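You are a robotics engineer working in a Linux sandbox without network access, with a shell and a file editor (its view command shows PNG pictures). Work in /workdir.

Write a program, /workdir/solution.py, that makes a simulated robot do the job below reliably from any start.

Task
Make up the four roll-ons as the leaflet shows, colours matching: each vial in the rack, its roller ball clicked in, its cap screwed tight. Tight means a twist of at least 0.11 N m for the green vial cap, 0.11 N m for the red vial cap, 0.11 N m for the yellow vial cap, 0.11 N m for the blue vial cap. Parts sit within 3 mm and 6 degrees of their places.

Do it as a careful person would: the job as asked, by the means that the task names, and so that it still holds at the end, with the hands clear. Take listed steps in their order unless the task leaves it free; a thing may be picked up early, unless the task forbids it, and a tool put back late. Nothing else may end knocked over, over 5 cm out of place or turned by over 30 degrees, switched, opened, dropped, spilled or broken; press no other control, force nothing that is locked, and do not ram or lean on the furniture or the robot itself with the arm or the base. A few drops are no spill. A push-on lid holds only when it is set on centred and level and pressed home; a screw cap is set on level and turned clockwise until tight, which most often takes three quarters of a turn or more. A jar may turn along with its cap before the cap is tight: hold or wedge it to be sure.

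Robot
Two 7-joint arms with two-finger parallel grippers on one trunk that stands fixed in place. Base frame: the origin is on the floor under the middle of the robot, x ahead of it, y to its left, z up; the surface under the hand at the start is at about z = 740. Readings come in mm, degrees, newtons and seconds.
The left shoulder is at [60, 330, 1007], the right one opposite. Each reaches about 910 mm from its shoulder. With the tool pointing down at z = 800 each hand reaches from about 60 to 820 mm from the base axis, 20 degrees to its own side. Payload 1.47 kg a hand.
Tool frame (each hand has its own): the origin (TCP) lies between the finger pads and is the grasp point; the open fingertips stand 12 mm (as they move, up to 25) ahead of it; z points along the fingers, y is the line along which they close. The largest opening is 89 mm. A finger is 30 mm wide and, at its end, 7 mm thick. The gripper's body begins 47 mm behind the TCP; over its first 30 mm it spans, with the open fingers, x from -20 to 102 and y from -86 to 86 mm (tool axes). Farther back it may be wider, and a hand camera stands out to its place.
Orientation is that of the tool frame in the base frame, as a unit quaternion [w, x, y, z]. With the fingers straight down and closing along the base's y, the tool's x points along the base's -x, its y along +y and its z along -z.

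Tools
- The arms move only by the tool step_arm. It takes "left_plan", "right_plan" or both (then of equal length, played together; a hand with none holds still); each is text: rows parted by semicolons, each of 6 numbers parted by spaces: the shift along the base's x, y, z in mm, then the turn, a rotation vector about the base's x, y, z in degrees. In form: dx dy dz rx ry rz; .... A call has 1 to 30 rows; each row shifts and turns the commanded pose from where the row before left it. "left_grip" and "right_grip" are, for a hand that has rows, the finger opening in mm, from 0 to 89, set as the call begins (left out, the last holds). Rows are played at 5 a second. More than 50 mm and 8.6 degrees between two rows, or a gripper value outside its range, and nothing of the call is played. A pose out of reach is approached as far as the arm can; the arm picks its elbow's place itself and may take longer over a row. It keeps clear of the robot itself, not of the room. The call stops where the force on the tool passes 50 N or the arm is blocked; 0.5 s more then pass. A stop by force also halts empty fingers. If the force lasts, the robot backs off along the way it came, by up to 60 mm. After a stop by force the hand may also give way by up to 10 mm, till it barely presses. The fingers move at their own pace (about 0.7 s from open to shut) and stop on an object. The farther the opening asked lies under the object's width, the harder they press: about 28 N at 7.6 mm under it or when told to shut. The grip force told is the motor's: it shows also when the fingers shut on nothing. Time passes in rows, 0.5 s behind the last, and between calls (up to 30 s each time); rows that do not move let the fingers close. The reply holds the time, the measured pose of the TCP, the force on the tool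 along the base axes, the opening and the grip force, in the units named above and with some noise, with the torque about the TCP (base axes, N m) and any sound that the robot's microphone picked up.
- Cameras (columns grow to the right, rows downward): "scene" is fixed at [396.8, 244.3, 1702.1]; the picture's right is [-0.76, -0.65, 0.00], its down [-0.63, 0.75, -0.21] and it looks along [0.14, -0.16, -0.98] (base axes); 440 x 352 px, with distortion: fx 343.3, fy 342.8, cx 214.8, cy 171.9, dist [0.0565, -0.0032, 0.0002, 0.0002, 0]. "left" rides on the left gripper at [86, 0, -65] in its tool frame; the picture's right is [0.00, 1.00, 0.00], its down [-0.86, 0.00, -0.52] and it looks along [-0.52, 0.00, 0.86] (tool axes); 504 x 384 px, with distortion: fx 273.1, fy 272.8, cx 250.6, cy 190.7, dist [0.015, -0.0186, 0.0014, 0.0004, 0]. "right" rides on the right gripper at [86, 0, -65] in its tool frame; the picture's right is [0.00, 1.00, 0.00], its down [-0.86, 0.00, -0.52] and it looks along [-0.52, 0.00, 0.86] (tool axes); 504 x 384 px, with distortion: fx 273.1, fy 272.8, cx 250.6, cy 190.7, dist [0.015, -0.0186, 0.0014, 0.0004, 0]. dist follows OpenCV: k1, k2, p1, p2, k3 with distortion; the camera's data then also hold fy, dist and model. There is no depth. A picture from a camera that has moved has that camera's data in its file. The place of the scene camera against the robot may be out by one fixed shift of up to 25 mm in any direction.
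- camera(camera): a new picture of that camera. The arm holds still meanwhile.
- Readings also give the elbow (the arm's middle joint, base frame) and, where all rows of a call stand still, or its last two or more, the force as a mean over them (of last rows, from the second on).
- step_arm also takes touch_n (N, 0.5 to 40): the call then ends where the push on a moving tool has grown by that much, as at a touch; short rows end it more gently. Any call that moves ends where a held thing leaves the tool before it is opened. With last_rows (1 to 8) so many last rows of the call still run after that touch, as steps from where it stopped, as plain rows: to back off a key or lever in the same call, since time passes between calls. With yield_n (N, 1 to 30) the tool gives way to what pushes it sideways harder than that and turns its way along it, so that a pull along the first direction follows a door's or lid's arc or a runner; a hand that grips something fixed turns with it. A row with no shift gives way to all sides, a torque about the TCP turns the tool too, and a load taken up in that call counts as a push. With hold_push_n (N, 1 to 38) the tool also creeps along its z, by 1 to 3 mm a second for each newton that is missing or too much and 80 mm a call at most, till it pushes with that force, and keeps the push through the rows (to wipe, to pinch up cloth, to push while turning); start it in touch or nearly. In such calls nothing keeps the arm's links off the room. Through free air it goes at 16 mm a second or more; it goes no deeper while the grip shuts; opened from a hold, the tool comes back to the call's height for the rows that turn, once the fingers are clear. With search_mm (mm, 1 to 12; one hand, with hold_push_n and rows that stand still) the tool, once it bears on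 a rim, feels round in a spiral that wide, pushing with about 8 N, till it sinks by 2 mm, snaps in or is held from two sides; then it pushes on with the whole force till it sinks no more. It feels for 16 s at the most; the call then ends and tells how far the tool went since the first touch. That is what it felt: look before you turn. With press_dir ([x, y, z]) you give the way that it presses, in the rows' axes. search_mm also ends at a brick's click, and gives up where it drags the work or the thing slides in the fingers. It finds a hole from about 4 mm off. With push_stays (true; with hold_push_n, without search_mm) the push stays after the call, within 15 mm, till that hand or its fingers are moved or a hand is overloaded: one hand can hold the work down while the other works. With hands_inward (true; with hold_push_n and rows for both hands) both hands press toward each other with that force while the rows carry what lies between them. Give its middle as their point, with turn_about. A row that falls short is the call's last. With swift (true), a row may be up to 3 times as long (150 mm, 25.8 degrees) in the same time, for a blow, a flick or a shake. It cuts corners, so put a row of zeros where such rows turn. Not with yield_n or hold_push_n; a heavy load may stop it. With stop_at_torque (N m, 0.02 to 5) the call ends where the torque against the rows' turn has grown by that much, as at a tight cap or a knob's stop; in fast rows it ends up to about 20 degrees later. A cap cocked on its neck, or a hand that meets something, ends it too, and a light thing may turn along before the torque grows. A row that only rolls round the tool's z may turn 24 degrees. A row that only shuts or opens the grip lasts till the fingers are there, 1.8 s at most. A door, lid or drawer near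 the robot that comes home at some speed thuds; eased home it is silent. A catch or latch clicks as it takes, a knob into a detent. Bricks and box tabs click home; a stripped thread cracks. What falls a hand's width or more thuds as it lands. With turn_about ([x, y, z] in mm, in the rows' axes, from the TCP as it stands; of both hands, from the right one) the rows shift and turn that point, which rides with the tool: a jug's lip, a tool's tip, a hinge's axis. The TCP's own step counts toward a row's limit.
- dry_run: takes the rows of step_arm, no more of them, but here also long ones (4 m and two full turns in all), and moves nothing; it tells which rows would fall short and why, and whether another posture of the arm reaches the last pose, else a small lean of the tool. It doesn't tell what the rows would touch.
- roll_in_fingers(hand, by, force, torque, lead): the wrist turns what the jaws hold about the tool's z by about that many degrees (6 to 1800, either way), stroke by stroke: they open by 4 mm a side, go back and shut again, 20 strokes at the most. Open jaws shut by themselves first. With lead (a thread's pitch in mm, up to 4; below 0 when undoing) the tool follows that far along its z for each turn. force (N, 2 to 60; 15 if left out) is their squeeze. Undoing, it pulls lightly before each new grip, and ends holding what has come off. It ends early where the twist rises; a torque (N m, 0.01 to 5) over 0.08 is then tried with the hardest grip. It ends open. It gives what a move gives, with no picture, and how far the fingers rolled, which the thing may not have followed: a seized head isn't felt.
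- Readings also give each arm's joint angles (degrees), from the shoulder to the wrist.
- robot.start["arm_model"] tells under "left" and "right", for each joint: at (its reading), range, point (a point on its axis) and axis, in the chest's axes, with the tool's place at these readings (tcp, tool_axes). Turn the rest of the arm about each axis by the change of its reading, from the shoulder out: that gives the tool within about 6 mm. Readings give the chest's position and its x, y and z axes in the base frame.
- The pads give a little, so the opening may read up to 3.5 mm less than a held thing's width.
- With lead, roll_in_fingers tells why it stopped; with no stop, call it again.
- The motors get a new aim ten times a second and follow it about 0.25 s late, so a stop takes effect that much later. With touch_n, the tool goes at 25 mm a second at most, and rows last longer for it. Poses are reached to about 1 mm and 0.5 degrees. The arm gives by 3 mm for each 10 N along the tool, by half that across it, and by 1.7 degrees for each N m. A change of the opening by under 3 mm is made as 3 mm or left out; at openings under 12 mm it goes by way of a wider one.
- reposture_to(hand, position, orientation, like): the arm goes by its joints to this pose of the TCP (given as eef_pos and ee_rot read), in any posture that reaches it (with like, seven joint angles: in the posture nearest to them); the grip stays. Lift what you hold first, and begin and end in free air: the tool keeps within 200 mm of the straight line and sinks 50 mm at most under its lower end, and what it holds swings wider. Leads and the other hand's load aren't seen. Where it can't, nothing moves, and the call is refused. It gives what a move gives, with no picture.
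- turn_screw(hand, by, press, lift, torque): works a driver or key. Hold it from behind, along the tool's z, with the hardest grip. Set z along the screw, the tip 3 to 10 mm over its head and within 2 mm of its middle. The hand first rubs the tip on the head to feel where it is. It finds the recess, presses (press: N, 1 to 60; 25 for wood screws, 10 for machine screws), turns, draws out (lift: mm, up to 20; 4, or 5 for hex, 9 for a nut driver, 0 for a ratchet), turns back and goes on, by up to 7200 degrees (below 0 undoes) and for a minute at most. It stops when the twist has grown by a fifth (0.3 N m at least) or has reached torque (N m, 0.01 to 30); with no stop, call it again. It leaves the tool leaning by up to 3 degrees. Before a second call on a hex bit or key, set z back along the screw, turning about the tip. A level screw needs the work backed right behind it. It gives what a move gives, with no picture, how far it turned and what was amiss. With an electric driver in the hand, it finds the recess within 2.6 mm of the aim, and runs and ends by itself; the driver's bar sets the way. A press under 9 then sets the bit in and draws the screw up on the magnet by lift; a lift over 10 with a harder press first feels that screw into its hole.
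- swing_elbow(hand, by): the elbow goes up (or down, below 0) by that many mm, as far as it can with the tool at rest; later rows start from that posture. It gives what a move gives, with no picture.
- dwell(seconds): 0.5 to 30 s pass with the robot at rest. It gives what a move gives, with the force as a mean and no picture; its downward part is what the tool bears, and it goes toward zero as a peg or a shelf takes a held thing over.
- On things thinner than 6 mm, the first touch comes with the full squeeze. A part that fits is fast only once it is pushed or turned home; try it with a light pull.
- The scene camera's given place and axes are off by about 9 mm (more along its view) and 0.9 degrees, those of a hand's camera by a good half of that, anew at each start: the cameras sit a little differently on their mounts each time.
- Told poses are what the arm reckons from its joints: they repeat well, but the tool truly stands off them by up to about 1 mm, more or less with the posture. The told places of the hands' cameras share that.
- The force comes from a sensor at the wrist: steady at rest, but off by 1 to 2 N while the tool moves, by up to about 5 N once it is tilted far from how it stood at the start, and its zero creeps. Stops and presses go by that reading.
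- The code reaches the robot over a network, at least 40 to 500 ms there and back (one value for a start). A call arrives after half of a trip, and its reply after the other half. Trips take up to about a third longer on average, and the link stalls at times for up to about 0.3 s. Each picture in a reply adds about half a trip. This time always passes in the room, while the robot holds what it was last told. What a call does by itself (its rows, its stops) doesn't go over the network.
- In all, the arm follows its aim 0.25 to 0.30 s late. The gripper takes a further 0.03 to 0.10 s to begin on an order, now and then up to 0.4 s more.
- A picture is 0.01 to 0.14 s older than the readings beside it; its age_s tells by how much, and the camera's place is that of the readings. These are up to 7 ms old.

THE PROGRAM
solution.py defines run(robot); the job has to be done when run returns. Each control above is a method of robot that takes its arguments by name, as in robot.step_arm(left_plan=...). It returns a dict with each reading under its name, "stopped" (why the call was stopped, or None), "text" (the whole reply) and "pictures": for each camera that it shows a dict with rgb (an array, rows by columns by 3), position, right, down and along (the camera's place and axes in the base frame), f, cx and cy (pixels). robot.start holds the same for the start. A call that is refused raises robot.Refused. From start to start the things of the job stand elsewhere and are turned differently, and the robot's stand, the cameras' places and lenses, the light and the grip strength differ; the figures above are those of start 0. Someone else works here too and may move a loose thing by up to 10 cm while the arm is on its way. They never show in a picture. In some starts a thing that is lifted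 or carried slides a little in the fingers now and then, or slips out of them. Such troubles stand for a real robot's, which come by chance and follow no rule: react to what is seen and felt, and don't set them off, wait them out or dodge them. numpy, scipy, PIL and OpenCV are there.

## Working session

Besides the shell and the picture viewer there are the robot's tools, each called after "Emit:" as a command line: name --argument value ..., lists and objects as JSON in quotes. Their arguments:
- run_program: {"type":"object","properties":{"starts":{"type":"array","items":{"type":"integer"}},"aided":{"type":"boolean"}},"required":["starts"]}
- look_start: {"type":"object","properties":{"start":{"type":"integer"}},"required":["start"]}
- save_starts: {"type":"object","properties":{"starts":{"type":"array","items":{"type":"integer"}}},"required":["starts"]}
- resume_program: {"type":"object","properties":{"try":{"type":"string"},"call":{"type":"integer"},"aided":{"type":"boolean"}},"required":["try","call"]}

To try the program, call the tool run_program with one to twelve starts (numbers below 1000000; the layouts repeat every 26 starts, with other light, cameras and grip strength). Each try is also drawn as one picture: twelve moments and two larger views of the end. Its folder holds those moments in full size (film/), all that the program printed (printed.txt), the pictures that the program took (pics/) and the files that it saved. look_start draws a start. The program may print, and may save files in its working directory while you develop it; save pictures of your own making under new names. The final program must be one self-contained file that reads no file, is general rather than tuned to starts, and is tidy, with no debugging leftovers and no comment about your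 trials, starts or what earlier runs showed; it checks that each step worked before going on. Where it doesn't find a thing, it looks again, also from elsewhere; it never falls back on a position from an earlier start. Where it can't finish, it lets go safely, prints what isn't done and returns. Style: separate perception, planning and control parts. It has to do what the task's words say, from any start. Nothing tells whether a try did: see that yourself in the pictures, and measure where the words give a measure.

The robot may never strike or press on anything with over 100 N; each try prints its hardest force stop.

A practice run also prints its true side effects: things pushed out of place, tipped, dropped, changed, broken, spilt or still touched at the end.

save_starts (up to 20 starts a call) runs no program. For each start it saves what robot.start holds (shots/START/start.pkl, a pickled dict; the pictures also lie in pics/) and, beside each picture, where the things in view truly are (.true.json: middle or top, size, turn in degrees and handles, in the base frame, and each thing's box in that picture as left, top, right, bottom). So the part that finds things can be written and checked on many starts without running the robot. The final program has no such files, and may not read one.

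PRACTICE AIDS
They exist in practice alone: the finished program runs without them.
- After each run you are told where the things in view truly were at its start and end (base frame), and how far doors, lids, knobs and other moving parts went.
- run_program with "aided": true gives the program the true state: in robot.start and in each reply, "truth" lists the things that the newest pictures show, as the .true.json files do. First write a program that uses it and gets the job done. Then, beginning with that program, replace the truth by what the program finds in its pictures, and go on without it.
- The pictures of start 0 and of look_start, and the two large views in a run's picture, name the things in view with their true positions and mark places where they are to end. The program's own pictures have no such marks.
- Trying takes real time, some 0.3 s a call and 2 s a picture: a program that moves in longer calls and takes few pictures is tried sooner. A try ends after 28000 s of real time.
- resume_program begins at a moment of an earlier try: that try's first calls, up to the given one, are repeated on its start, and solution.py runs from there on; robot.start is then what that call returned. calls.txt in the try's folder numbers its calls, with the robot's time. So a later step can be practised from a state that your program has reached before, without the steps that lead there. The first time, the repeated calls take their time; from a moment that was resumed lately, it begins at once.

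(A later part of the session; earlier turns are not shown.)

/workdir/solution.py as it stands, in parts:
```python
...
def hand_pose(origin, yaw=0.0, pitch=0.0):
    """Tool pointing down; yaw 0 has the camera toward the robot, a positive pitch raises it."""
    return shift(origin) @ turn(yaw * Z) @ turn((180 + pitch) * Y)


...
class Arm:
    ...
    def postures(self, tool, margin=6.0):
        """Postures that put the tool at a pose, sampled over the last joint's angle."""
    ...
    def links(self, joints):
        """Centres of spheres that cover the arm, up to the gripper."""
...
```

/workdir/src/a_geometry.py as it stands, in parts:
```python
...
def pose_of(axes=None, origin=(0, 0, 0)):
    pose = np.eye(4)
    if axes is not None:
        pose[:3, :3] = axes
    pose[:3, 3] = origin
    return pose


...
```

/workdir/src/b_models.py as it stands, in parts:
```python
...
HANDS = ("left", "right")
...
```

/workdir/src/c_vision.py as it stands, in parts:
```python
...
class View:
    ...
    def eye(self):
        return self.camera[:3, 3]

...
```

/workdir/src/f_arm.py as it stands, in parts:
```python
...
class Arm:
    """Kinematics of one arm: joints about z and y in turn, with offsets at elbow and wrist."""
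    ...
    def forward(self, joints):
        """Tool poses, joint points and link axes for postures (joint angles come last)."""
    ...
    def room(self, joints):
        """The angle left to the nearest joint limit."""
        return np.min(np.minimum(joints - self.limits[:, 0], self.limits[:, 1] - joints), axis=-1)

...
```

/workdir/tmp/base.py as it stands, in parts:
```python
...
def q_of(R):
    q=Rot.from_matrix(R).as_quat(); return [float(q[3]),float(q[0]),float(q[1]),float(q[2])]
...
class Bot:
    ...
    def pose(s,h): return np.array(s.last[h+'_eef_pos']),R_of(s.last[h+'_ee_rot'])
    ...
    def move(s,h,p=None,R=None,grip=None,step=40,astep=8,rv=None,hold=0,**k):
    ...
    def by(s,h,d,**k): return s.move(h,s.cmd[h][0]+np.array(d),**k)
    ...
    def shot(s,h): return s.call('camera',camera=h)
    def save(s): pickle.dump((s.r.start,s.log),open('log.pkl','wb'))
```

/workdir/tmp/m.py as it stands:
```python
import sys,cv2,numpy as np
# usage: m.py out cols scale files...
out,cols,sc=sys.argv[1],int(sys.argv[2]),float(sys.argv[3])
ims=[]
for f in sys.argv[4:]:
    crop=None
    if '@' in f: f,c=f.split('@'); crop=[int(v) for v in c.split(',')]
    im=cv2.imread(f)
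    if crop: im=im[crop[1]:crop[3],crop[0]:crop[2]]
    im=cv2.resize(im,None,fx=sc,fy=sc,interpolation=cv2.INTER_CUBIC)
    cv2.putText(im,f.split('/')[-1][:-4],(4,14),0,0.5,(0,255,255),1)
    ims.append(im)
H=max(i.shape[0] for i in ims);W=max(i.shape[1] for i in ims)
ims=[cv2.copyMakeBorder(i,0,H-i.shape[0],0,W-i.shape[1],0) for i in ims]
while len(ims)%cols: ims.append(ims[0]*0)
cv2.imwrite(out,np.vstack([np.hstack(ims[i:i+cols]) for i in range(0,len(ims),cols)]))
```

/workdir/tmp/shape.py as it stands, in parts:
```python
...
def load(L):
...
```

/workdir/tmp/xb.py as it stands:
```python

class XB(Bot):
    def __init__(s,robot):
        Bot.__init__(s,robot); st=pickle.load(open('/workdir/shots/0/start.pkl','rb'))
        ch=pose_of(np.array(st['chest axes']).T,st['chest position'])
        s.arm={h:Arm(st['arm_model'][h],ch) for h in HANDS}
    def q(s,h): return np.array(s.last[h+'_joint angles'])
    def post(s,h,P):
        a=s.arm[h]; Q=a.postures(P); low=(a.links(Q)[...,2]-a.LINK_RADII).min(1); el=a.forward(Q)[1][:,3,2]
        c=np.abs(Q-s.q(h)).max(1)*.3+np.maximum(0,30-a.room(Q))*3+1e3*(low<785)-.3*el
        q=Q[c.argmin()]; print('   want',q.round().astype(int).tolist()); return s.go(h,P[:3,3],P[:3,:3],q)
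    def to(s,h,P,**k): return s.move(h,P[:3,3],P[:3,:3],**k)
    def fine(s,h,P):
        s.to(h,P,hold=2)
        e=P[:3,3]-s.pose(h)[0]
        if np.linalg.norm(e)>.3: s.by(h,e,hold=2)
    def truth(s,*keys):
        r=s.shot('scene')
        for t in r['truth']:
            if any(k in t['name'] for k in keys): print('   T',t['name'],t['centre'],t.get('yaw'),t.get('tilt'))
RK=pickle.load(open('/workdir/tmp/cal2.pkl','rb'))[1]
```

View /workdir/tmp/a.png

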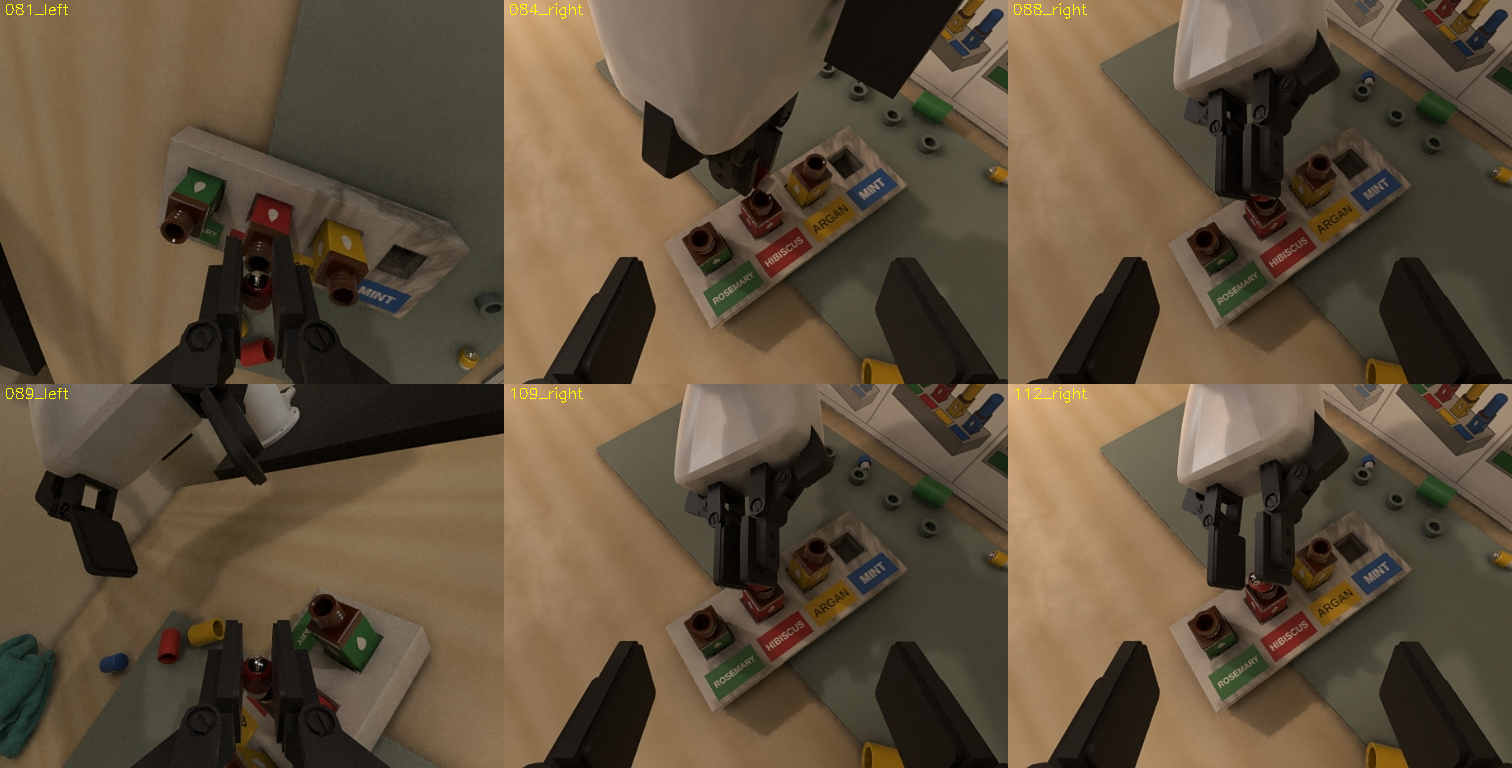

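```bash
cd /workdir; cat > tmp/rp.py <<'EOF'
import re,sys,pickle
exec(open('src/a_geometry.py').read()+open('src/b_models.py').read()+open('src/f_arm.py').read())
st=pickle.load(open('shots/0/start.pkl','rb'))
ch=pose_of(np.array(st['chest axes']).T,st['chest position'])
arm={h:Arm(st['arm_model'][h],ch) for h in HANDS}
def ana(h,a,b):
    a=np.array(a,float);b=np.array(b,float)
    Q=a+np.linspace(0,1,41)[:,None]*(b-a)
    T=arm[h].forward(Q)[0][:,:3,3]
    d=T[-1]-T[0]; s=np.clip((T-T[0])@d/(d@d+1e-9),0,1); dev=np.linalg.norm(T-T[0]-s[:,None]*d,axis=1)
    return 'dev %.0f sink %.0f maxdq %.0f'%(dev.max(),min(T[0,2],T[-1,2])-T[:,2].min(),np.abs(b-a).max())
if __name__=='__main__':
  print(arm['left'].limits.tolist())
  print('REF',ana('left',[18,46,-18,56,13,80,94],[-33,37,41,120,73,73,-146]))
  print('REF',ana('left',[100,-33,-87,126,-40,52,-123],[5,25,32,98,0,60,-150]))
  for r in ['004','005','006','007']:
    L=pickle.load(open(f'runs/{r}_start0/log.pkl','rb'))
    if isinstance(L,tuple): last,L=L
    else: last=st
    for n,k,rep in L:
        if n=='reposture_to':
            h=k['hand']; print(r,h,ana(h,last[h+'_joint angles'],rep[h+'_joint angles']),'dt %.1f'%(rep['time']-last['time']), [l for l in rep['text'].split('\n') if not l.startswith(('time','left','right','chest'))])
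        if 'left_eef_pos' in rep: last=rep
EOF
python3 tmp/rp.py; grep -B3 -A1 REFUSED runs/005_start0/printed.txt | cut -c1-200
```

```text
[[-175.0, 175.0], [-116.0, 118.0], [-175.0, 175.0], [-3.0, 181.0], [-175.0, 175.0], [-95.0, 178.0], [-175.0, 175.0]]
REF dev 81 sink 68 maxdq 240
REF dev 156 sink 0 maxdq 119
005 right dev 60 sink 0 maxdq 201 dt 5.1 []
005 right dev 177 sink 0 maxdq 97 dt 3.7 []
006 left dev 44 sink 0 maxdq 75 dt 2.4 []
006 left dev 10 sink 0 maxdq 28 dt 2.9 []
006 left dev 9 sink 2 maxdq 20 dt 1.7 []
006 left dev 34 sink 0 maxdq 33 dt 3.2 []
006 left dev 58 sink 0 maxdq 44 dt 2.2 []
006 left dev 186 sink 0 maxdq 224 dt 5.6 []
007 right dev 202 sink 0 maxdq 158 dt 4.9 []
```

```bash
cd /workdir; grep -B4 -A2 REFUSED runs/00[2-6]*/printed.txt | cut -c1-230; python3 - <<'EOF'
import pickle
st=pickle.load(open('/workdir/shots/0/start.pkl','rb'))
print(st.keys()); print(st['text'][:1500]); print({k:(v if k!='point' else v) for k,v in st['arm_model']['left'].items()})
EOF
```

```text
runs/006_start0/printed.txt-     left [504.0, 288.5, 811.9] err [-0.1 -0.2  0.4] F [-0.2, 0.1, 0.0] M [0.02, -0.02, 0.0] gap 24.1 27.1 t 6.9 q [113, -36, -105, 130, -47, 50, -141]
runs/006_start0/printed.txt-## 5 step_arm {} real 2.2 
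runs/006_start0/printed.txt-     left [503.7, 288.7, 902.0] err [-0.4  0.   0.5] F [0.0, 0.1, -0.6] M [-0.01, -0.02, 0.0] gap 24.1 28.3 t 8.4 q [100, -33, -87, 126, -38, 62, -146]
runs/006_start0/printed.txt-   want [5, 25, 32, 98, -15, 60, -146]
runs/006_start0/printed.txt:REFUSED it found no way there; nothing moved
runs/006_start0/printed.txt-## 6 step_arm {} real 3.0 
runs/006_start0/printed.txt-     left [549.1, 32.2, 848.0] err [ 0.5 -0.1 -0.5] F [0.1, 0.2, -0.4] M [-0.03, 0.01, 0.0] gap 24.1 27.9 t 11.6 q [162, -46, -117, 100, -46, 64, -128]
dict_keys(['stopped', 'text', 'time', 'left_eef_pos', 'left_ee_rot', 'left_ft_force', 'left_moment', 'left_finger_gap', 'left_grasp_force', 'left_joint angles', 'left_elbow', 'right_eef_pos', 'right_ee_rot', 'right_ft_force', 'right_moment', 'right_finger_gap', 'right_grasp_force', 'right_joint angles', 'right_elbow', 'chest position', 'chest axes', 'pictures', 'arm_model'])
time: 0.0
left_eef_pos: [412.1, 211.1, 1037.3]
left_ee_rot: [0.0, 0.0, 1.0, 0.0]
left_ft_force: [0.0, 0.0, 0.0]
left_moment: [0.0, 0.0, 0.0]
left_finger_gap: 88.8
left_grasp_force: 0.1
left_joint angles: [37.9, -21.8, -16.2, 126.1, -6.2, 75.1, -155.6]
left_elbow: [19.9, 380.0, 1297.8]
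right_eef_pos: [429.9, -172.0, 1049.0]
right_ee_rot: [0.001, 0.0, 1.0, 0.0]
right_ft_force: [0.0, 0.0, 0.0]
right_moment: [0.0, 0.0, 0.0]
right_finger_gap: 88.8
right_grasp_force: 0.2
right_joint angles: [84.4, -25.9, -50.1, 118.2, -20.0, 79.7, -139.0]
right_elbow: [91.0, -431.0, 1285.0]
chest position: [-0.1, 0.0, 1006.8]
chest axes: [[1.0, 0.0004, 0.0], [-0.0004, 1.0, 0.0], [0.0, 0.0, 1.0]]
{'at': [37.89, -21.85, -16.16, 126.05, -6.17, 75.06, -155.56], 'range': [[-175.0, 175.0], [-116.0, 118.0], [-175.0, 175.0], [-3.0, 181.0], [-175.0, 175.0], [-95.0, 178.0], [-175.0, 175.0]], 'point': [[60.0, 330.0, 0.0], [60.0, 330.0, 0.0], [-26.1, 397.0, 272.0], [19.9, 379.8, 290.7], [342.7, 242.3, 277.1], [342.7, 242.3, 277.1], [412.0, 210.9, 180.1]], 'axis': [[0.0, 0.0, -1.0], [0.6141, 0.7892, 0.0], [0.2937, -0.2285, -0.9282], [0.3859, 0.9167, -0.1036], [-0.8799, 0.3995, 0.2573], [0.4135, 0.9105, 0.0003], [-0.0007, 0.0, 1.0]], 'slides': [False, False, False, False, False, False, False], 'tcp': [412.1, 210.8, 30.3], 'tool_axes': [[-1.0, -0.0002, -0.0007], [-0.0002, 1.0, 0.0], [0.0007, 0.0, -1.0]]}
```

```bash
cd /workdir; cat > tmp/t.py <<'EOF'
exec(open('tmp/rp.py').read().split("if __name__")[0])
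np.set_printoptions(precision=0,suppress=True,linewidth=200)
a=np.array([100, -33, -87, 126, -38, 62, -146.]);b=np.array([5, 25, 32, 98, -15, 60, -146.])
Q=a+np.linspace(0,1,11)[:,None]*(b-a)
T,P,L=arm['left'].forward(Q)
for i,(t,p) in enumerate(zip(T,P)): print(t[:3,3],(t[:3,2]*100),p[3],p[5], np.linalg.norm(t[:3,3]-(T[0,:3,3]+i/10*(T[-1,:3,3]-T[0,:3,3]))).round())
L=pickle.load(open('runs/006_start0/log.pkl','rb'))[1]
print([ (k) for n,k,r in L if n=='reposture_to'][:3])
EOF
python3 tmp/t.py
```

```text
[504. 289. 900.] [  -0.   -0. -100.] [ 139.  476. 1254.] [ 440.  332. 1147.] 0.0
[526. 288. 966.] [ 14.   5. -99.] [ 112.  452. 1274.] [ 428.  317. 1203.] 72.0
[ 538.  276. 1017.] [ 24.  11. -97.] [  93.  421. 1288.] [ 416.  291. 1244.] 125.0
[ 545.  253. 1050.] [ 31.  16. -94.] [  84.  388. 1298.] [ 407.  255. 1268.] 156.0
[ 551.  222. 1062.] [ 34.  21. -92.] [  85.  354. 1302.] [ 406.  215. 1275.] 166.0
[ 556.  188. 1054.] [ 35.  24. -91.] [  95.  324. 1302.] [ 411.  175. 1267.] 156.0
[ 560.  153. 1030.] [ 32.  25. -91.] [ 113.  300. 1298.] [ 422.  140. 1248.] 130.0
[561. 119. 996.] [ 27.  23. -94.] [ 137.  283. 1290.] [ 436.  112. 1222.] 94.0
[558.  87. 959.] [ 20.  18. -96.] [ 165.  275. 1280.] [ 452.   92. 1194.] 56.0
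[552.  56. 927.] [ 11.  10. -99.] [ 194.  277. 1267.] [ 469.   81. 1170.] 22.0
[546.  25. 909.] [   2.   -1. -100.] [ 221.  288. 1253.] [ 485.   79. 1154.] 0.0
[{'hand': 'left', 'position': [504.1, 288.7, 881.5], 'orientation': [6.123233995736766e-17, 0.0, 1.0, 0.0], 'like': [102.48392168611261, -32.28640760840253, -90.86849606853502, 127.25796316931967, -38.643498754147444, 58.784203415054264, -146.0]}, {'hand': 'left', 'position': [553.0, 244.0, 881.5], 'orientation': [5.571905788635081e-17, -0.414693242656239, 0.9099612708765432, 2.539263761234999e-17], 'like': [136.6770301264716, -20.157391866826874, -122.81914532786017, 116.80999434261906, -21.020345642445157, 53.83398895744083, -106.0]}, {'hand': 'left', 'position': [499.0878192178966, 38.69836480681189, 903.6796519278457], 'orientation': [0.00819454189643946, 0.0639028532468517, 0.9979193689098079, -0.0024915827639427155], 'like': [150.8756633048458, -37.899815752690415, -104.6223369747204, 108.1644903236736, -40.97327669856884, 66.09044621830003, -126.0]}]
```

```bash
cd /workdir; cat > tmp/x.py <<'EOF'
def run(robot):
  b=XB(robot); rng=np.random.default_rng(1); out=[]
  b.post('right',hand_pose((300,-480,1080),0))
  b.by('left',[-30,0,60])
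  for h,n in (('left',45),):
    for i in range(n):
        if i==28:
            b.post(h,hand_pose((600,400,900),0)); b.move(h,[600,400,790],R=hand_pose((0,0,0),0)[:3,:3]) if b.pose(h)[0][2]<910 else None
            b.by(h,[0,0,0],grip=30); b.by(h,[0,0,200])
        while 1:
            P=hand_pose((rng.uniform(400,720),rng.uniform(-100,400),rng.uniform(980,1030)),rng.uniform(-180,180),rng.choice([0,0,30,60,90,-30]))
            a=b.arm[h]; Q=a.postures(P)
            if not len(Q): continue
            low=(a.links(Q)[...,2]-a.LINK_RADII).min(1); Q=Q[(low>900)&(np.abs(Q-b.q(h)).max(1)<rng.choice([80,130,260]))]
            if len(Q): break
        q=Q[rng.integers(len(Q))]; q0=b.q(h); t0=b.last['time']
        try:
            b.last=robot.reposture_to(hand=h,position=P[:3,3].tolist(),orientation=q_of(P[:3,:3]),like=q.tolist()); ok=1; msg=b.last['stopped']; b.cmd[h]=b.pose(h)
        except robot.Refused as e: ok=0; msg=str(e)
        out.append((i,ok,q0,q,b.q(h),b.last['time']-t0,msg,b.last[h+'_finger_gap']))
  pickle.dump(out,open('out.pkl','wb'))
EOF
cat src/a_* src/b_* src/c_* src/f_* tmp/base.py tmp/xb.py tmp/x.py > solution.py
```

```text
(no output)
```

Emit:
resume_program --try "006_start0" --call 60

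```text
start 0: the program ran to its end; ended at 226 s after 51 calls; force stops 0; side effects: none; picture: runs/008_start0/film.png
truly, at the start (base frame, mm): vial rack middle [524.0, 25.0, 764.0], turned -7.0 degrees; rosemary oil vial middle [691.0, 288.0, 784.0], turned -46.0 degrees; hibiscus oil vial middle [553.0, 244.0, 784.0], turned 49.0 degrees; argan oil vial middle [504.0, 289.0, 784.0], turned -85.0 degrees; mint oil vial middle [618.0, 272.0, 784.0], turned 55.0 degrees; green roller ball middle [738.0, 261.0, 755.0], turned 96.0 degrees; green vial cap middle [742.0, 12.0, 760.0], turned -173.0 degrees; red roller ball middle [723.0, 211.0, 755.0], turned -2.0 degrees; red vial cap middle [526.0, -164.0, 760.0], turned 137.0 degrees; yellow roller ball middle [724.0, -86.0, 755.0], turned 14.0 degrees; yellow vial cap middle [491.0, -118.0, 760.0], turned -145.0 degrees; blue roller ball middle [724.0, 93.0, 755.0], turned -45.0 degrees; blue vial cap middle [594.0, -271.0, 752.0], turned -148.0 degrees; roll-on kit board middle [618.0, 60.0, 749.0], turned -90.0 degrees
truly, at the end (base frame, mm): vial rack middle [524.0, 25.0, 764.0], turned -7.0 degrees; rosemary oil vial middle [450.0, 45.0, 793.0], turned -97.0 degrees; hibiscus oil vial middle [500.0, 38.0, 794.0], turned -7.0 degrees; argan oil vial middle [550.0, 32.0, 795.0], turned -98.0 degrees; mint oil vial middle [618.0, 272.0, 784.0], turned 55.0 degrees; green roller ball middle [738.0, 261.0, 755.0], turned 96.0 degrees; green vial cap middle [742.0, 12.0, 760.0], turned -173.0 degrees; red roller ball middle [569.0, 399.0, 747.0], turned 89.0 degrees; red vial cap middle [526.0, -164.0, 760.0], turned 137.0 degrees; yellow roller ball middle [724.0, -86.0,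 755.0], turned 14.0 degrees; yellow vial cap middle [491.0, -119.0, 760.0], turned -145.0 degrees; blue vial cap middle [594.0, -271.0, 752.0], turned -148.0 degrees; roll-on kit board middle [618.0, 60.0, 749.0], turned -90.0 degrees
   want [72, -83, -37, 124, -48, 126, -146]
## 1 reposture_to {'hand': 'right'} real 2.4 the right forearm leant on something, up to 68 N | hardest press of base, trunk or arm so far: 35 N | stops so far: 1 | stopped (right hand): the arm was blocked (forearm on something outside); the commanded pose is now the measured one
     right [403.9, -241.5, 1074.8] err [103.9 238.5  -5.2] F [-0.3, 0.0, 0.3] M [0.0, -0.06, 0.0] gap 88.8 0.2 t 96.4 q [77, -38, -45, 120, -25, 89, -143]
## 2 step_arm {} real 1.5 hardest press of base, trunk or arm so far: 35 N | stops so far: 1
     left [693.6, 224.5, 1004.9] err [ 0.3 -1.2  0.4] F [-0.1, 0.1, -0.2] M [-0.01, -0.02, 0.0] gap 14.5 27.9 t 97.9 q [19, 38, -18, 59, 11, 85, 95]
   want [50, 40, -71, 103, 41, 68, 146]
## 3 reposture_to {'hand': 'left'} real 3.9 hardest press of base, trunk or arm so far: 35 N | stops so far: 1
     left [600.4, 400.7, 899.8] err [ 0.4  0.7 -0.2] F [0.0, 0.0, 0.3] M [0.0, -0.01, -0.01] gap 14.5 28.1 t 166.3 q [49, 39, -70, 103, 40, 67, 147]
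## 4 step_arm {} real 1.9 hardest press of base, trunk or arm so far: 35 N | stops so far: 1
     left [599.7, 400.1, 789.7] err [-0.3  0.1 -0.3] F [-0.1, 0.3, 0.1] M [-0.06, -0.01, 0.0] gap 14.5 28.4 t 168.0 q [43, 47, -59, 107, 49, 56, 142]
## 5 step_arm {'left_grip': 30} real 1.1 hardest press of base, trunk or arm so far: 35 N | stops so far: 1
     left [599.8, 400.1, 789.9] err [-0.2  0.1 -0.1] F [0.0, 0.2, 0.3] M [-0.04, 0.0, 0.0] gap 30.4 0.1 t 169.4 q [43, 47, -59, 107, 49, 56, 142]
## 6 step_arm {} real 1.2 hardest press of base, trunk or arm so far: 35 N | stops so far: 1
     left [599.5, 399.5, 990.4] err [-0.5 -0.5  0.4] F [0.0, -0.4, 0.5] M [0.03, -0.01, 0.0] gap 30.4 0.0 t 171.3 q [50, 33, -75, 94, 32, 78, 151]
```

View /workdir/runs/008_start0/film.png

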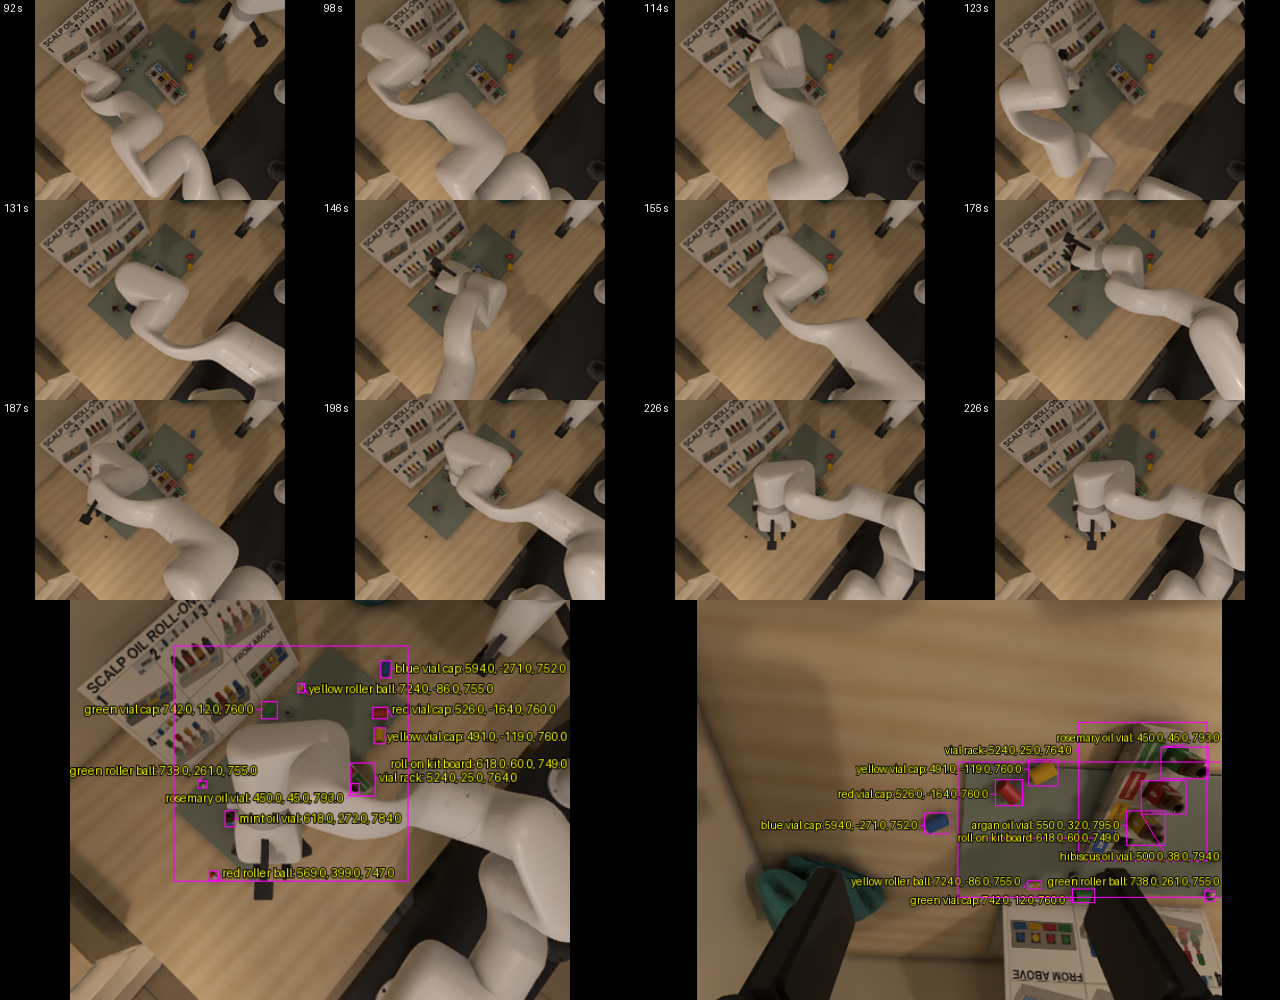

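```bash
cd /workdir; cat > tmp/t.py <<'EOF'
exec(open('tmp/rp.py').read().split("if __name__")[0])
np.set_printoptions(precision=0,suppress=True,linewidth=200)
A=arm['left']
for i,ok,q0,q,q1,dt,msg,gap in pickle.load(open('runs/008_start0/out.pkl','rb')):
    Q=q0+np.linspace(0,1,21)[:,None]*(q-q0); T=A.forward(Q)[0]
    print(i,'OK ' if ok else 'REF',ana('left',q0,q),'dt %.1f'%dt,'miss %.0f'%np.abs(q1-q).max() if ok else '', 'ymin %.0f'%A.links(Q)[...,1].min(),'room %.0f'%A.room(q),q if not ok else '',msg or '')
print(arm['right'].links(np.array([77, -38, -45, 120, -25, 89, -143.])))
EOF
python3 tmp/t.py
```

```text
0 REF dev 426 sink 0 maxdq 178 dt 0.0  ymin 13 room 15 [-143.  -40.  160.   55.   13.   86.   14.] it found no way there; nothing moved
1 OK  dev 11 sink 3 maxdq 35 dt 2.3 miss 1 ymin 171 room 84  
2 OK  dev 289 sink 0 maxdq 164 dt 4.5 miss 1 ymin 131 room 35  
3 REF dev 141 sink 117 maxdq 129 dt 0.0  ymin 88 room 13 [ 162.   45. -132.  146.   13.   46.   42.] it found no way there; nothing moved
4 OK  dev 307 sink 0 maxdq 129 dt 4.7 miss 2 ymin 11 room 57  
5 REF dev 558 sink 0 maxdq 171 dt 0.0  ymin -4 room 14 [161. -83. -99.  57.  12.  77. -94.] it found no way there; nothing moved
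6 OK  dev 4 sink 0 maxdq 172 dt 5.1 miss 5 ymin 22 room 87  
7 REF dev 269 sink 0 maxdq 183 dt 0.0  ymin 91 room 17 [ 153.  -33. -158.   71.   18.   84.   78.] it found no way there; nothing moved
8 REF dev 78 sink 76 maxdq 84 dt 0.0  ymin -134 room 61 [ 86.  34. -45.  88. -33.  87. 114.] it found no way there; nothing moved
9 OK  dev 7 sink 0 maxdq 147 dt 4.8 miss 1 ymin 91 room 68  
10 OK  dev 153 sink 0 maxdq 107 dt 3.2 miss 7 ymin 47 room 18  
11 OK  dev 42 sink 0 maxdq 65 dt 2.5 miss 3 ymin -63 room 69  
12 OK  dev 34 sink 11 maxdq 103 dt 3.4 miss 1 ymin -64 room 57  
13 OK  dev 10 sink 0 maxdq 59 dt 2.4 miss 4 ymin 132 room 73  
14 OK  dev 27 sink 0 maxdq 101 dt 3.1 miss 5 ymin 32 room 38  
15 OK  dev 336 sink 0 maxdq 222 dt 4.1 miss 145 ymin 37 room 10  
16 REF dev 170 sink 0 maxdq 118 dt 0.0  ymin 103 room 35 [-90.  17.  94. 146. -87. -31.  38.] it found no way there; nothing moved
17 OK  dev 17 sink 0 maxdq 51 dt 2.6 miss 3 ymin 103 room 57  
18 REF dev 152 sink 136 maxdq 200 dt 0.0  ymin 217 room 49 [ 125.    4. -115.  118.  -23.   80.  126.] it found no way there; nothing moved
19 OK  dev 32 sink 0 maxdq 54 dt 2.7 miss 4 ymin 302 room 63  
20 OK  dev 90 sink 54 maxdq 92 dt 2.9 miss 2 ymin 119 room 57  
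21 OK  dev 16 sink 0 maxdq 35 dt 1.8 miss 4 ymin 121 room 37  
22 REF dev 147 sink 0 maxdq 77 dt 0.0  ymin 30 room 12 [  16.  103.  163.   74. -149.  146.  150.] it found no way there; nothing moved
23 OK  dev 100 sink 90 maxdq 100 dt 3.7 miss 3 ymin 215 room 81  
24 OK  dev 101 sink 93 maxdq 130 dt 3.7 miss 1 ymin 94 room 49  
25 REF dev 192 sink 0 maxdq 178 dt 0.0  ymin -33 room 10 [ 163.  -59. -109.  110. -165.   71.  118.] it found no way there; nothing moved
26 OK  dev 48 sink 12 maxdq 112 dt 4.7 miss 3 ymin 132 room 38  
27 OK  dev 24 sink 0 maxdq 74 dt 2.7 miss 4 ymin 148 room 46  
28 OK  dev 57 sink 30 maxdq 88 dt 3.0 miss 4 ymin 191 room 34  
29 REF dev 237 sink 0 maxdq 172 dt 0.0  ymin -211 room 16 [  29.   94.  138.   85. -139.  162.  -54.] it found no way there; nothing moved
30 OK  dev 95 sink 89 maxdq 92 dt 3.6 miss 0 ymin 54 room 68  
31 OK  dev 103 sink 73 maxdq 111 dt 3.4 miss 2 ymin 54 room 38  
32 OK  dev 128 sink 125 maxdq 77 dt 2.9 miss 2 ymin 50 room 40  
33 OK  dev 62 sink 55 maxdq 60 dt 3.1 miss 1 ymin 50 room 65  
34 OK  dev 85 sink 74 maxdq 77 dt 3.5 miss 2 ymin 30 room 34  
35 OK  dev 381 sink 367 maxdq 153 dt 4.5 miss 3 ymin 20 room 53  
36 OK  dev 126 sink 0 maxdq 71 dt 2.6 miss 1 ymin 83 room 41  
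37 OK  dev 27 sink 18 maxdq 46 dt 2.1 miss 2 ymin 70 room 33  
38 OK  dev 201 sink 34 maxdq 257 dt 6.1 miss 6 ymin 67 room 44  
39 OK  dev 389 sink 50 maxdq 256 dt 6.2 miss 11 ymin -34 room 11  
40 REF dev 615 sink 0 maxdq 252 dt 0.0  ymin -126 room 12 [-163.  -66.  -99.   37.  -68.  104.  130.] it found no way there; nothing moved
41 OK  dev 31 sink 23 maxdq 58 dt 2.8 miss 1 ymin -9 room 13  
42 OK  dev 187 sink 0 maxdq 111 dt 4.1 miss 1 ymin 11 room 63  
43 OK  dev 56 sink 37 maxdq 39 dt 2.7 miss 1 ymin 11 room 77  
44 OK  dev 193 sink 0 maxdq 121 dt 4.3 miss 2 ymin 10 room 35  
[[  61. -369. 1070.]
 [  61. -408. 1134.]
 [  62. -447. 1197.]
 [  62. -486. 1261.]
 [ 125. -478. 1329.]
 [ 168. -443. 1328.]
 [ 210. -408. 1328.]
 [ 245. -380. 1327.]
 [ 280. -351. 1326.]
 [ 315. -323. 1325.]
 [ 350. -294. 1324.]
 [ 379. -270. 1325.]
 [ 409. -246. 1325.]
 [ 408. -246. 1293.]
 [ 408. -246. 1263.]
 [ 408. -245. 1233.]]
```

```bash
cd /workdir; cat > tmp/x.py <<'EOF'
def run(robot):
  b=XB(robot); h='left'
  try:
    for p,yaw,pitch in [((500,330,1100),90,90),((500,330,1200),90,125),((500,330,1200),120,125),((520,300,1200),180,120),((450,380,1200),240,120),((450,380,1200),270,100)]:
        P=hand_pose(p,yaw,pitch)
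        if not len(b.arm[h].postures(P)): print('none',yaw,pitch); continue
        if b.post(h,P): b.shot(h)
  finally: b.save()
EOF
cat src/a_* src/b_* src/c_* src/f_* tmp/base.py tmp/xb.py tmp/x.py > solution.py
```

```text
(no output)
```

Emit:
run_program --starts '[0]' --aided true

```text
start 0: the program ran to its end; ended at 24 s after 12 calls; force stops 0; side effects: none; picture: runs/009_start0/film.png
truly, at the start (base frame, mm): vial rack middle [524.0, 25.0, 764.0], turned -7.0 degrees; rosemary oil vial middle [691.0, 288.0, 784.0], turned -46.0 degrees; hibiscus oil vial middle [553.0, 244.0, 784.0], turned 49.0 degrees; argan oil vial middle [504.0, 289.0, 784.0], turned -85.0 degrees; mint oil vial middle [618.0, 272.0, 784.0], turned 55.0 degrees; green roller ball middle [738.0, 261.0, 755.0], turned 96.0 degrees; green vial cap middle [742.0, 12.0, 760.0], turned -173.0 degrees; red roller ball middle [723.0, 211.0, 755.0], turned -2.0 degrees; red vial cap middle [526.0, -164.0, 760.0], turned 137.0 degrees; yellow roller ball middle [724.0, -86.0, 755.0], turned 14.0 degrees; yellow vial cap middle [491.0, -118.0, 760.0], turned -145.0 degrees; blue roller ball middle [724.0, 93.0, 755.0], turned -45.0 degrees; blue vial cap middle [594.0, -271.0, 752.0], turned -148.0 degrees; roll-on kit board middle [618.0, 60.0, 749.0], turned -90.0 degrees
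truly, at the end (base frame, mm): vial rack middle [524.0, 25.0, 764.0], turned -7.0 degrees; rosemary oil vial middle [691.0, 288.0, 784.0], turned -46.0 degrees; mint oil vial middle [618.0, 272.0, 784.0], turned 55.0 degrees; green roller ball middle [738.0, 261.0, 755.0], turned 96.0 degrees; green vial cap middle [742.0, 12.0, 760.0], turned -173.0 degrees; red roller ball middle [723.0, 211.0, 755.0], turned -2.0 degrees; red vial cap middle [526.0, -164.0, 760.0], turned 137.0 degrees; yellow roller ball middle [724.0, -86.0, 755.0], turned 14.0 degrees; yellow vial cap middle [491.0, -118.0, 760.0], turned -145.0 degrees; blue roller ball middle [724.0, 93.0, 755.0], turned -45.0 degrees; blue vial cap middle [594.0, -271.0, 752.0], turned -148.0 degrees; roll-on kit board middle [618.0, 60.0, 749.0], turned -90.0 degrees
   want [-18, 16, -17, 109, 73, 120, -130]
## 1 reposture_to {'hand': 'left'} real 1.5 
     left [500.2, 330.4, 1100.7] err [0.2 0.4 0.7] F [4.3, 0.8, -4.7] M [-0.69, -0.03, -0.62] gap 88.8 0.1 t 2.5 q [-17, 16, -18, 108, 72, 121, -130]
   want [-5, 19, -29, 117, 107, 142, -118]
## 3 reposture_to {'hand': 'left'} real 1.0 
     left [500.3, 330.2, 1200.4] err [0.3 0.2 0.4] F [5.5, 1.4, -5.3] M [-0.49, -0.49, -0.65] gap 88.8 0.1 t 4.8 q [-40, 17, 10, 117, 98, 132, -120]
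   want [-87, -5, 54, 141, 117, 120, -130]
## 5 reposture_to {'hand': 'left'} real 1.2 
     left [500.5, 329.8, 1199.6] err [ 0.5 -0.2 -0.4] F [6.1, 1.3, -5.1] M [-0.38, -0.87, -0.7] gap 88.8 0.0 t 7.4 q [-81, -5, 48, 141, 116, 119, -130]
   want [84, 47, -93, 154, 15, -89, 46]
## 7 reposture_to {'hand': 'left'} real 5.2 
     left [520.3, 299.6, 1200.1] err [ 0.3 -0.4  0.1] F [4.9, 0.8, -3.1] M [0.1, -0.79, -0.09] gap 88.8 0.0 t 16.3 q [14, -33, -7, 159, -175, 67, 171]
   want [30, -19, 0, 153, -113, 110, 130]
## 9 reposture_to {'hand': 'left'} real 1.8 
     left [450.2, 380.0, 1200.1] err [0.2 0.  0.1] F [2.3, 0.9, -0.4] M [0.14, -0.18, 0.22] gap 88.8 0.1 t 19.4 q [28, -19, 2, 153, -112, 110, 130]
   want [-55, -12, 81, 122, -76, 112, 118]
## 11 reposture_to {'hand': 'left'} real 2.4 
     left [450.1, 380.2, 1199.8] err [ 0.1  0.2 -0.2] F [0.0, 0.4, 1.5] M [-0.21, 0.02, 0.03] gap 88.8 0.0 t 22.7 q [-55, -12, 81, 122, -76, 111, 118]
```

```bash
cd /workdir; python3 tmp/m.py tmp/a.png 3 1 $(ls runs/009_start0/pics/*left.png | tail -6)
```

```text
(no output)
```

View /workdir/tmp/a.png

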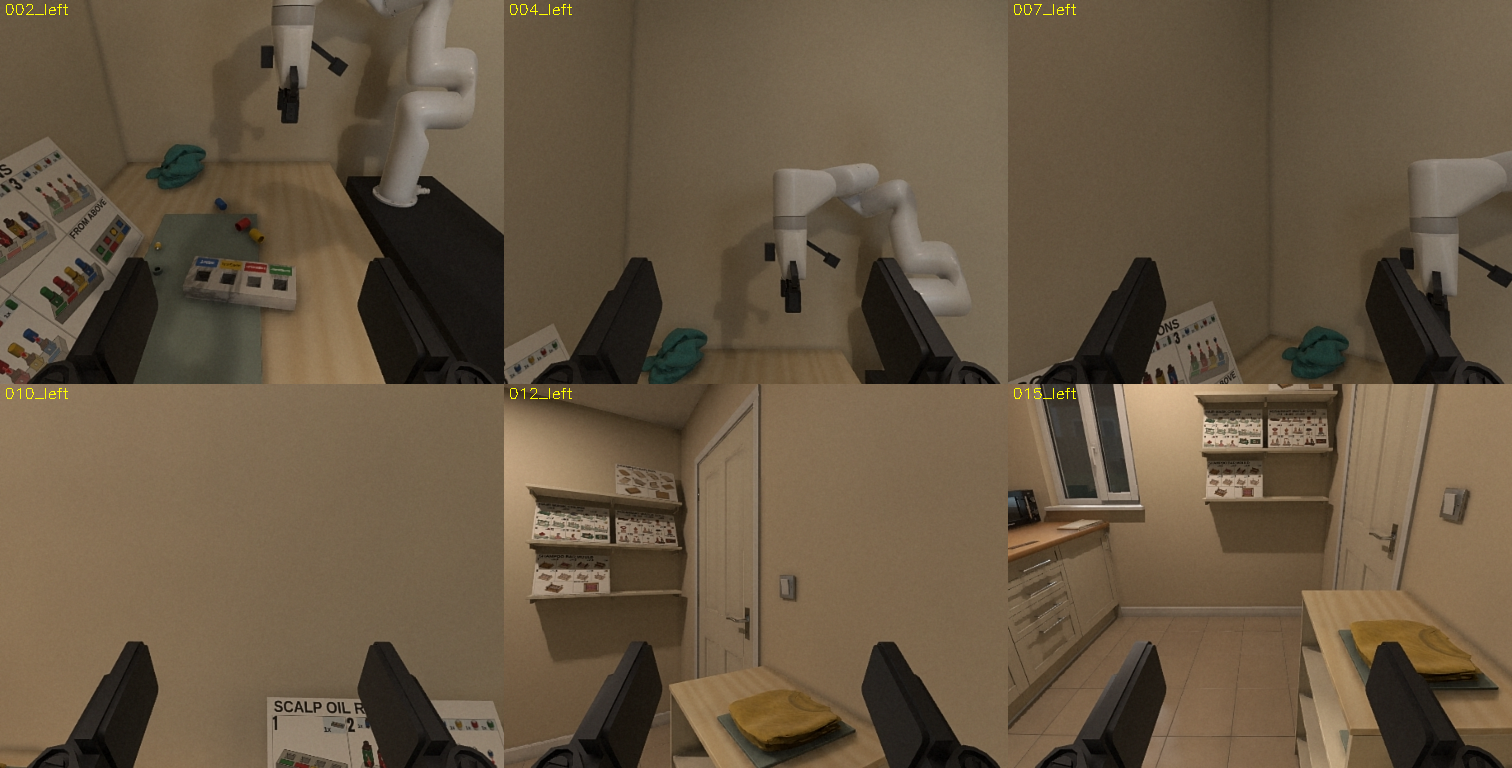

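```bash
cd /workdir; cat > tmp/t.py <<'EOF'
import json,numpy as np,cv2
def cam(f): return json.load(open(f))
def ray(c,u,v):
    xy=cv2.undistortPoints(np.array([[[(u-c['cx'])/c['f'],(v-c['cy'])/c.get('fy',c['f'])]]]),np.eye(3),np.array(c['dist']))[0,0]
    d=xy[0]*np.array(c['right'])+xy[1]*np.array(c['down'])+np.array(c['along']); return np.array(c['position']),d/np.linalg.norm(d)
def pl(c,u,v,z=740):
    o,d=ray(c,u,v); return (o+d*(z-o[2])/d[2]).round()
def tri(*rs):
    A=sum(np.eye(3)-np.outer(d,d) for o,d in rs); b=sum((np.eye(3)-np.outer(d,d))@o for o,d in rs); return np.linalg.solve(A,b).round()
if __name__=='__main__':
  P='runs/009_start0/pics/'
  c=cam(P+'002_left.json'); print('corner',pl(c,127,163),'front right',pl(c,330,163),'front',pl(c,380,255), 'back',pl(c,100,205))
  c2=cam(P+'015_left.json'); c1=cam(P+'012_left.json')
  print('sideboard far front corner',tri(ray(c1,670-504,683-384),ray(c2,1302-1008,591-384)),'far back',tri(ray(c1,762-504,667-384),ray(c2,1403-1008,591-384)))
  for z in (740,780,820,860): print(z,pl(c2,1322-1008,735-384,z),pl(c2,1302-1008,591-384,z),pl(c2,1403-1008,591-384,z))
EOF
python3 tmp/t.py; python3 tmp/m.py tmp/a.png 6 0.55 $(for s in 0 1 2 3 4 5 6 7 8 9 10 11 12 13 14 15 16 17 18 19 20 21 22 23; do echo shots/$s/pics/000_right.png; done)
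```

```text
corner [ 966. -548.  740.] front right [ 197. -544.  740.] front [206. -60. 740.] back [ 935. -265.  740.]
sideboard far front corner [ 593. 1132.  895.] far back [1072. 1379.  782.]
740 [585. 727. 740.] [ 653. 1469.  740.] [1124. 1468.  740.]
780 [575. 695. 780.] [ 638. 1381.  780.] [1074. 1381.  780.]
820 [565. 663. 820.] [ 623. 1293.  820.] [1023. 1293.  820.]
860 [555. 631. 860.] [ 607. 1206.  860.] [ 973. 1206.  860.]
```

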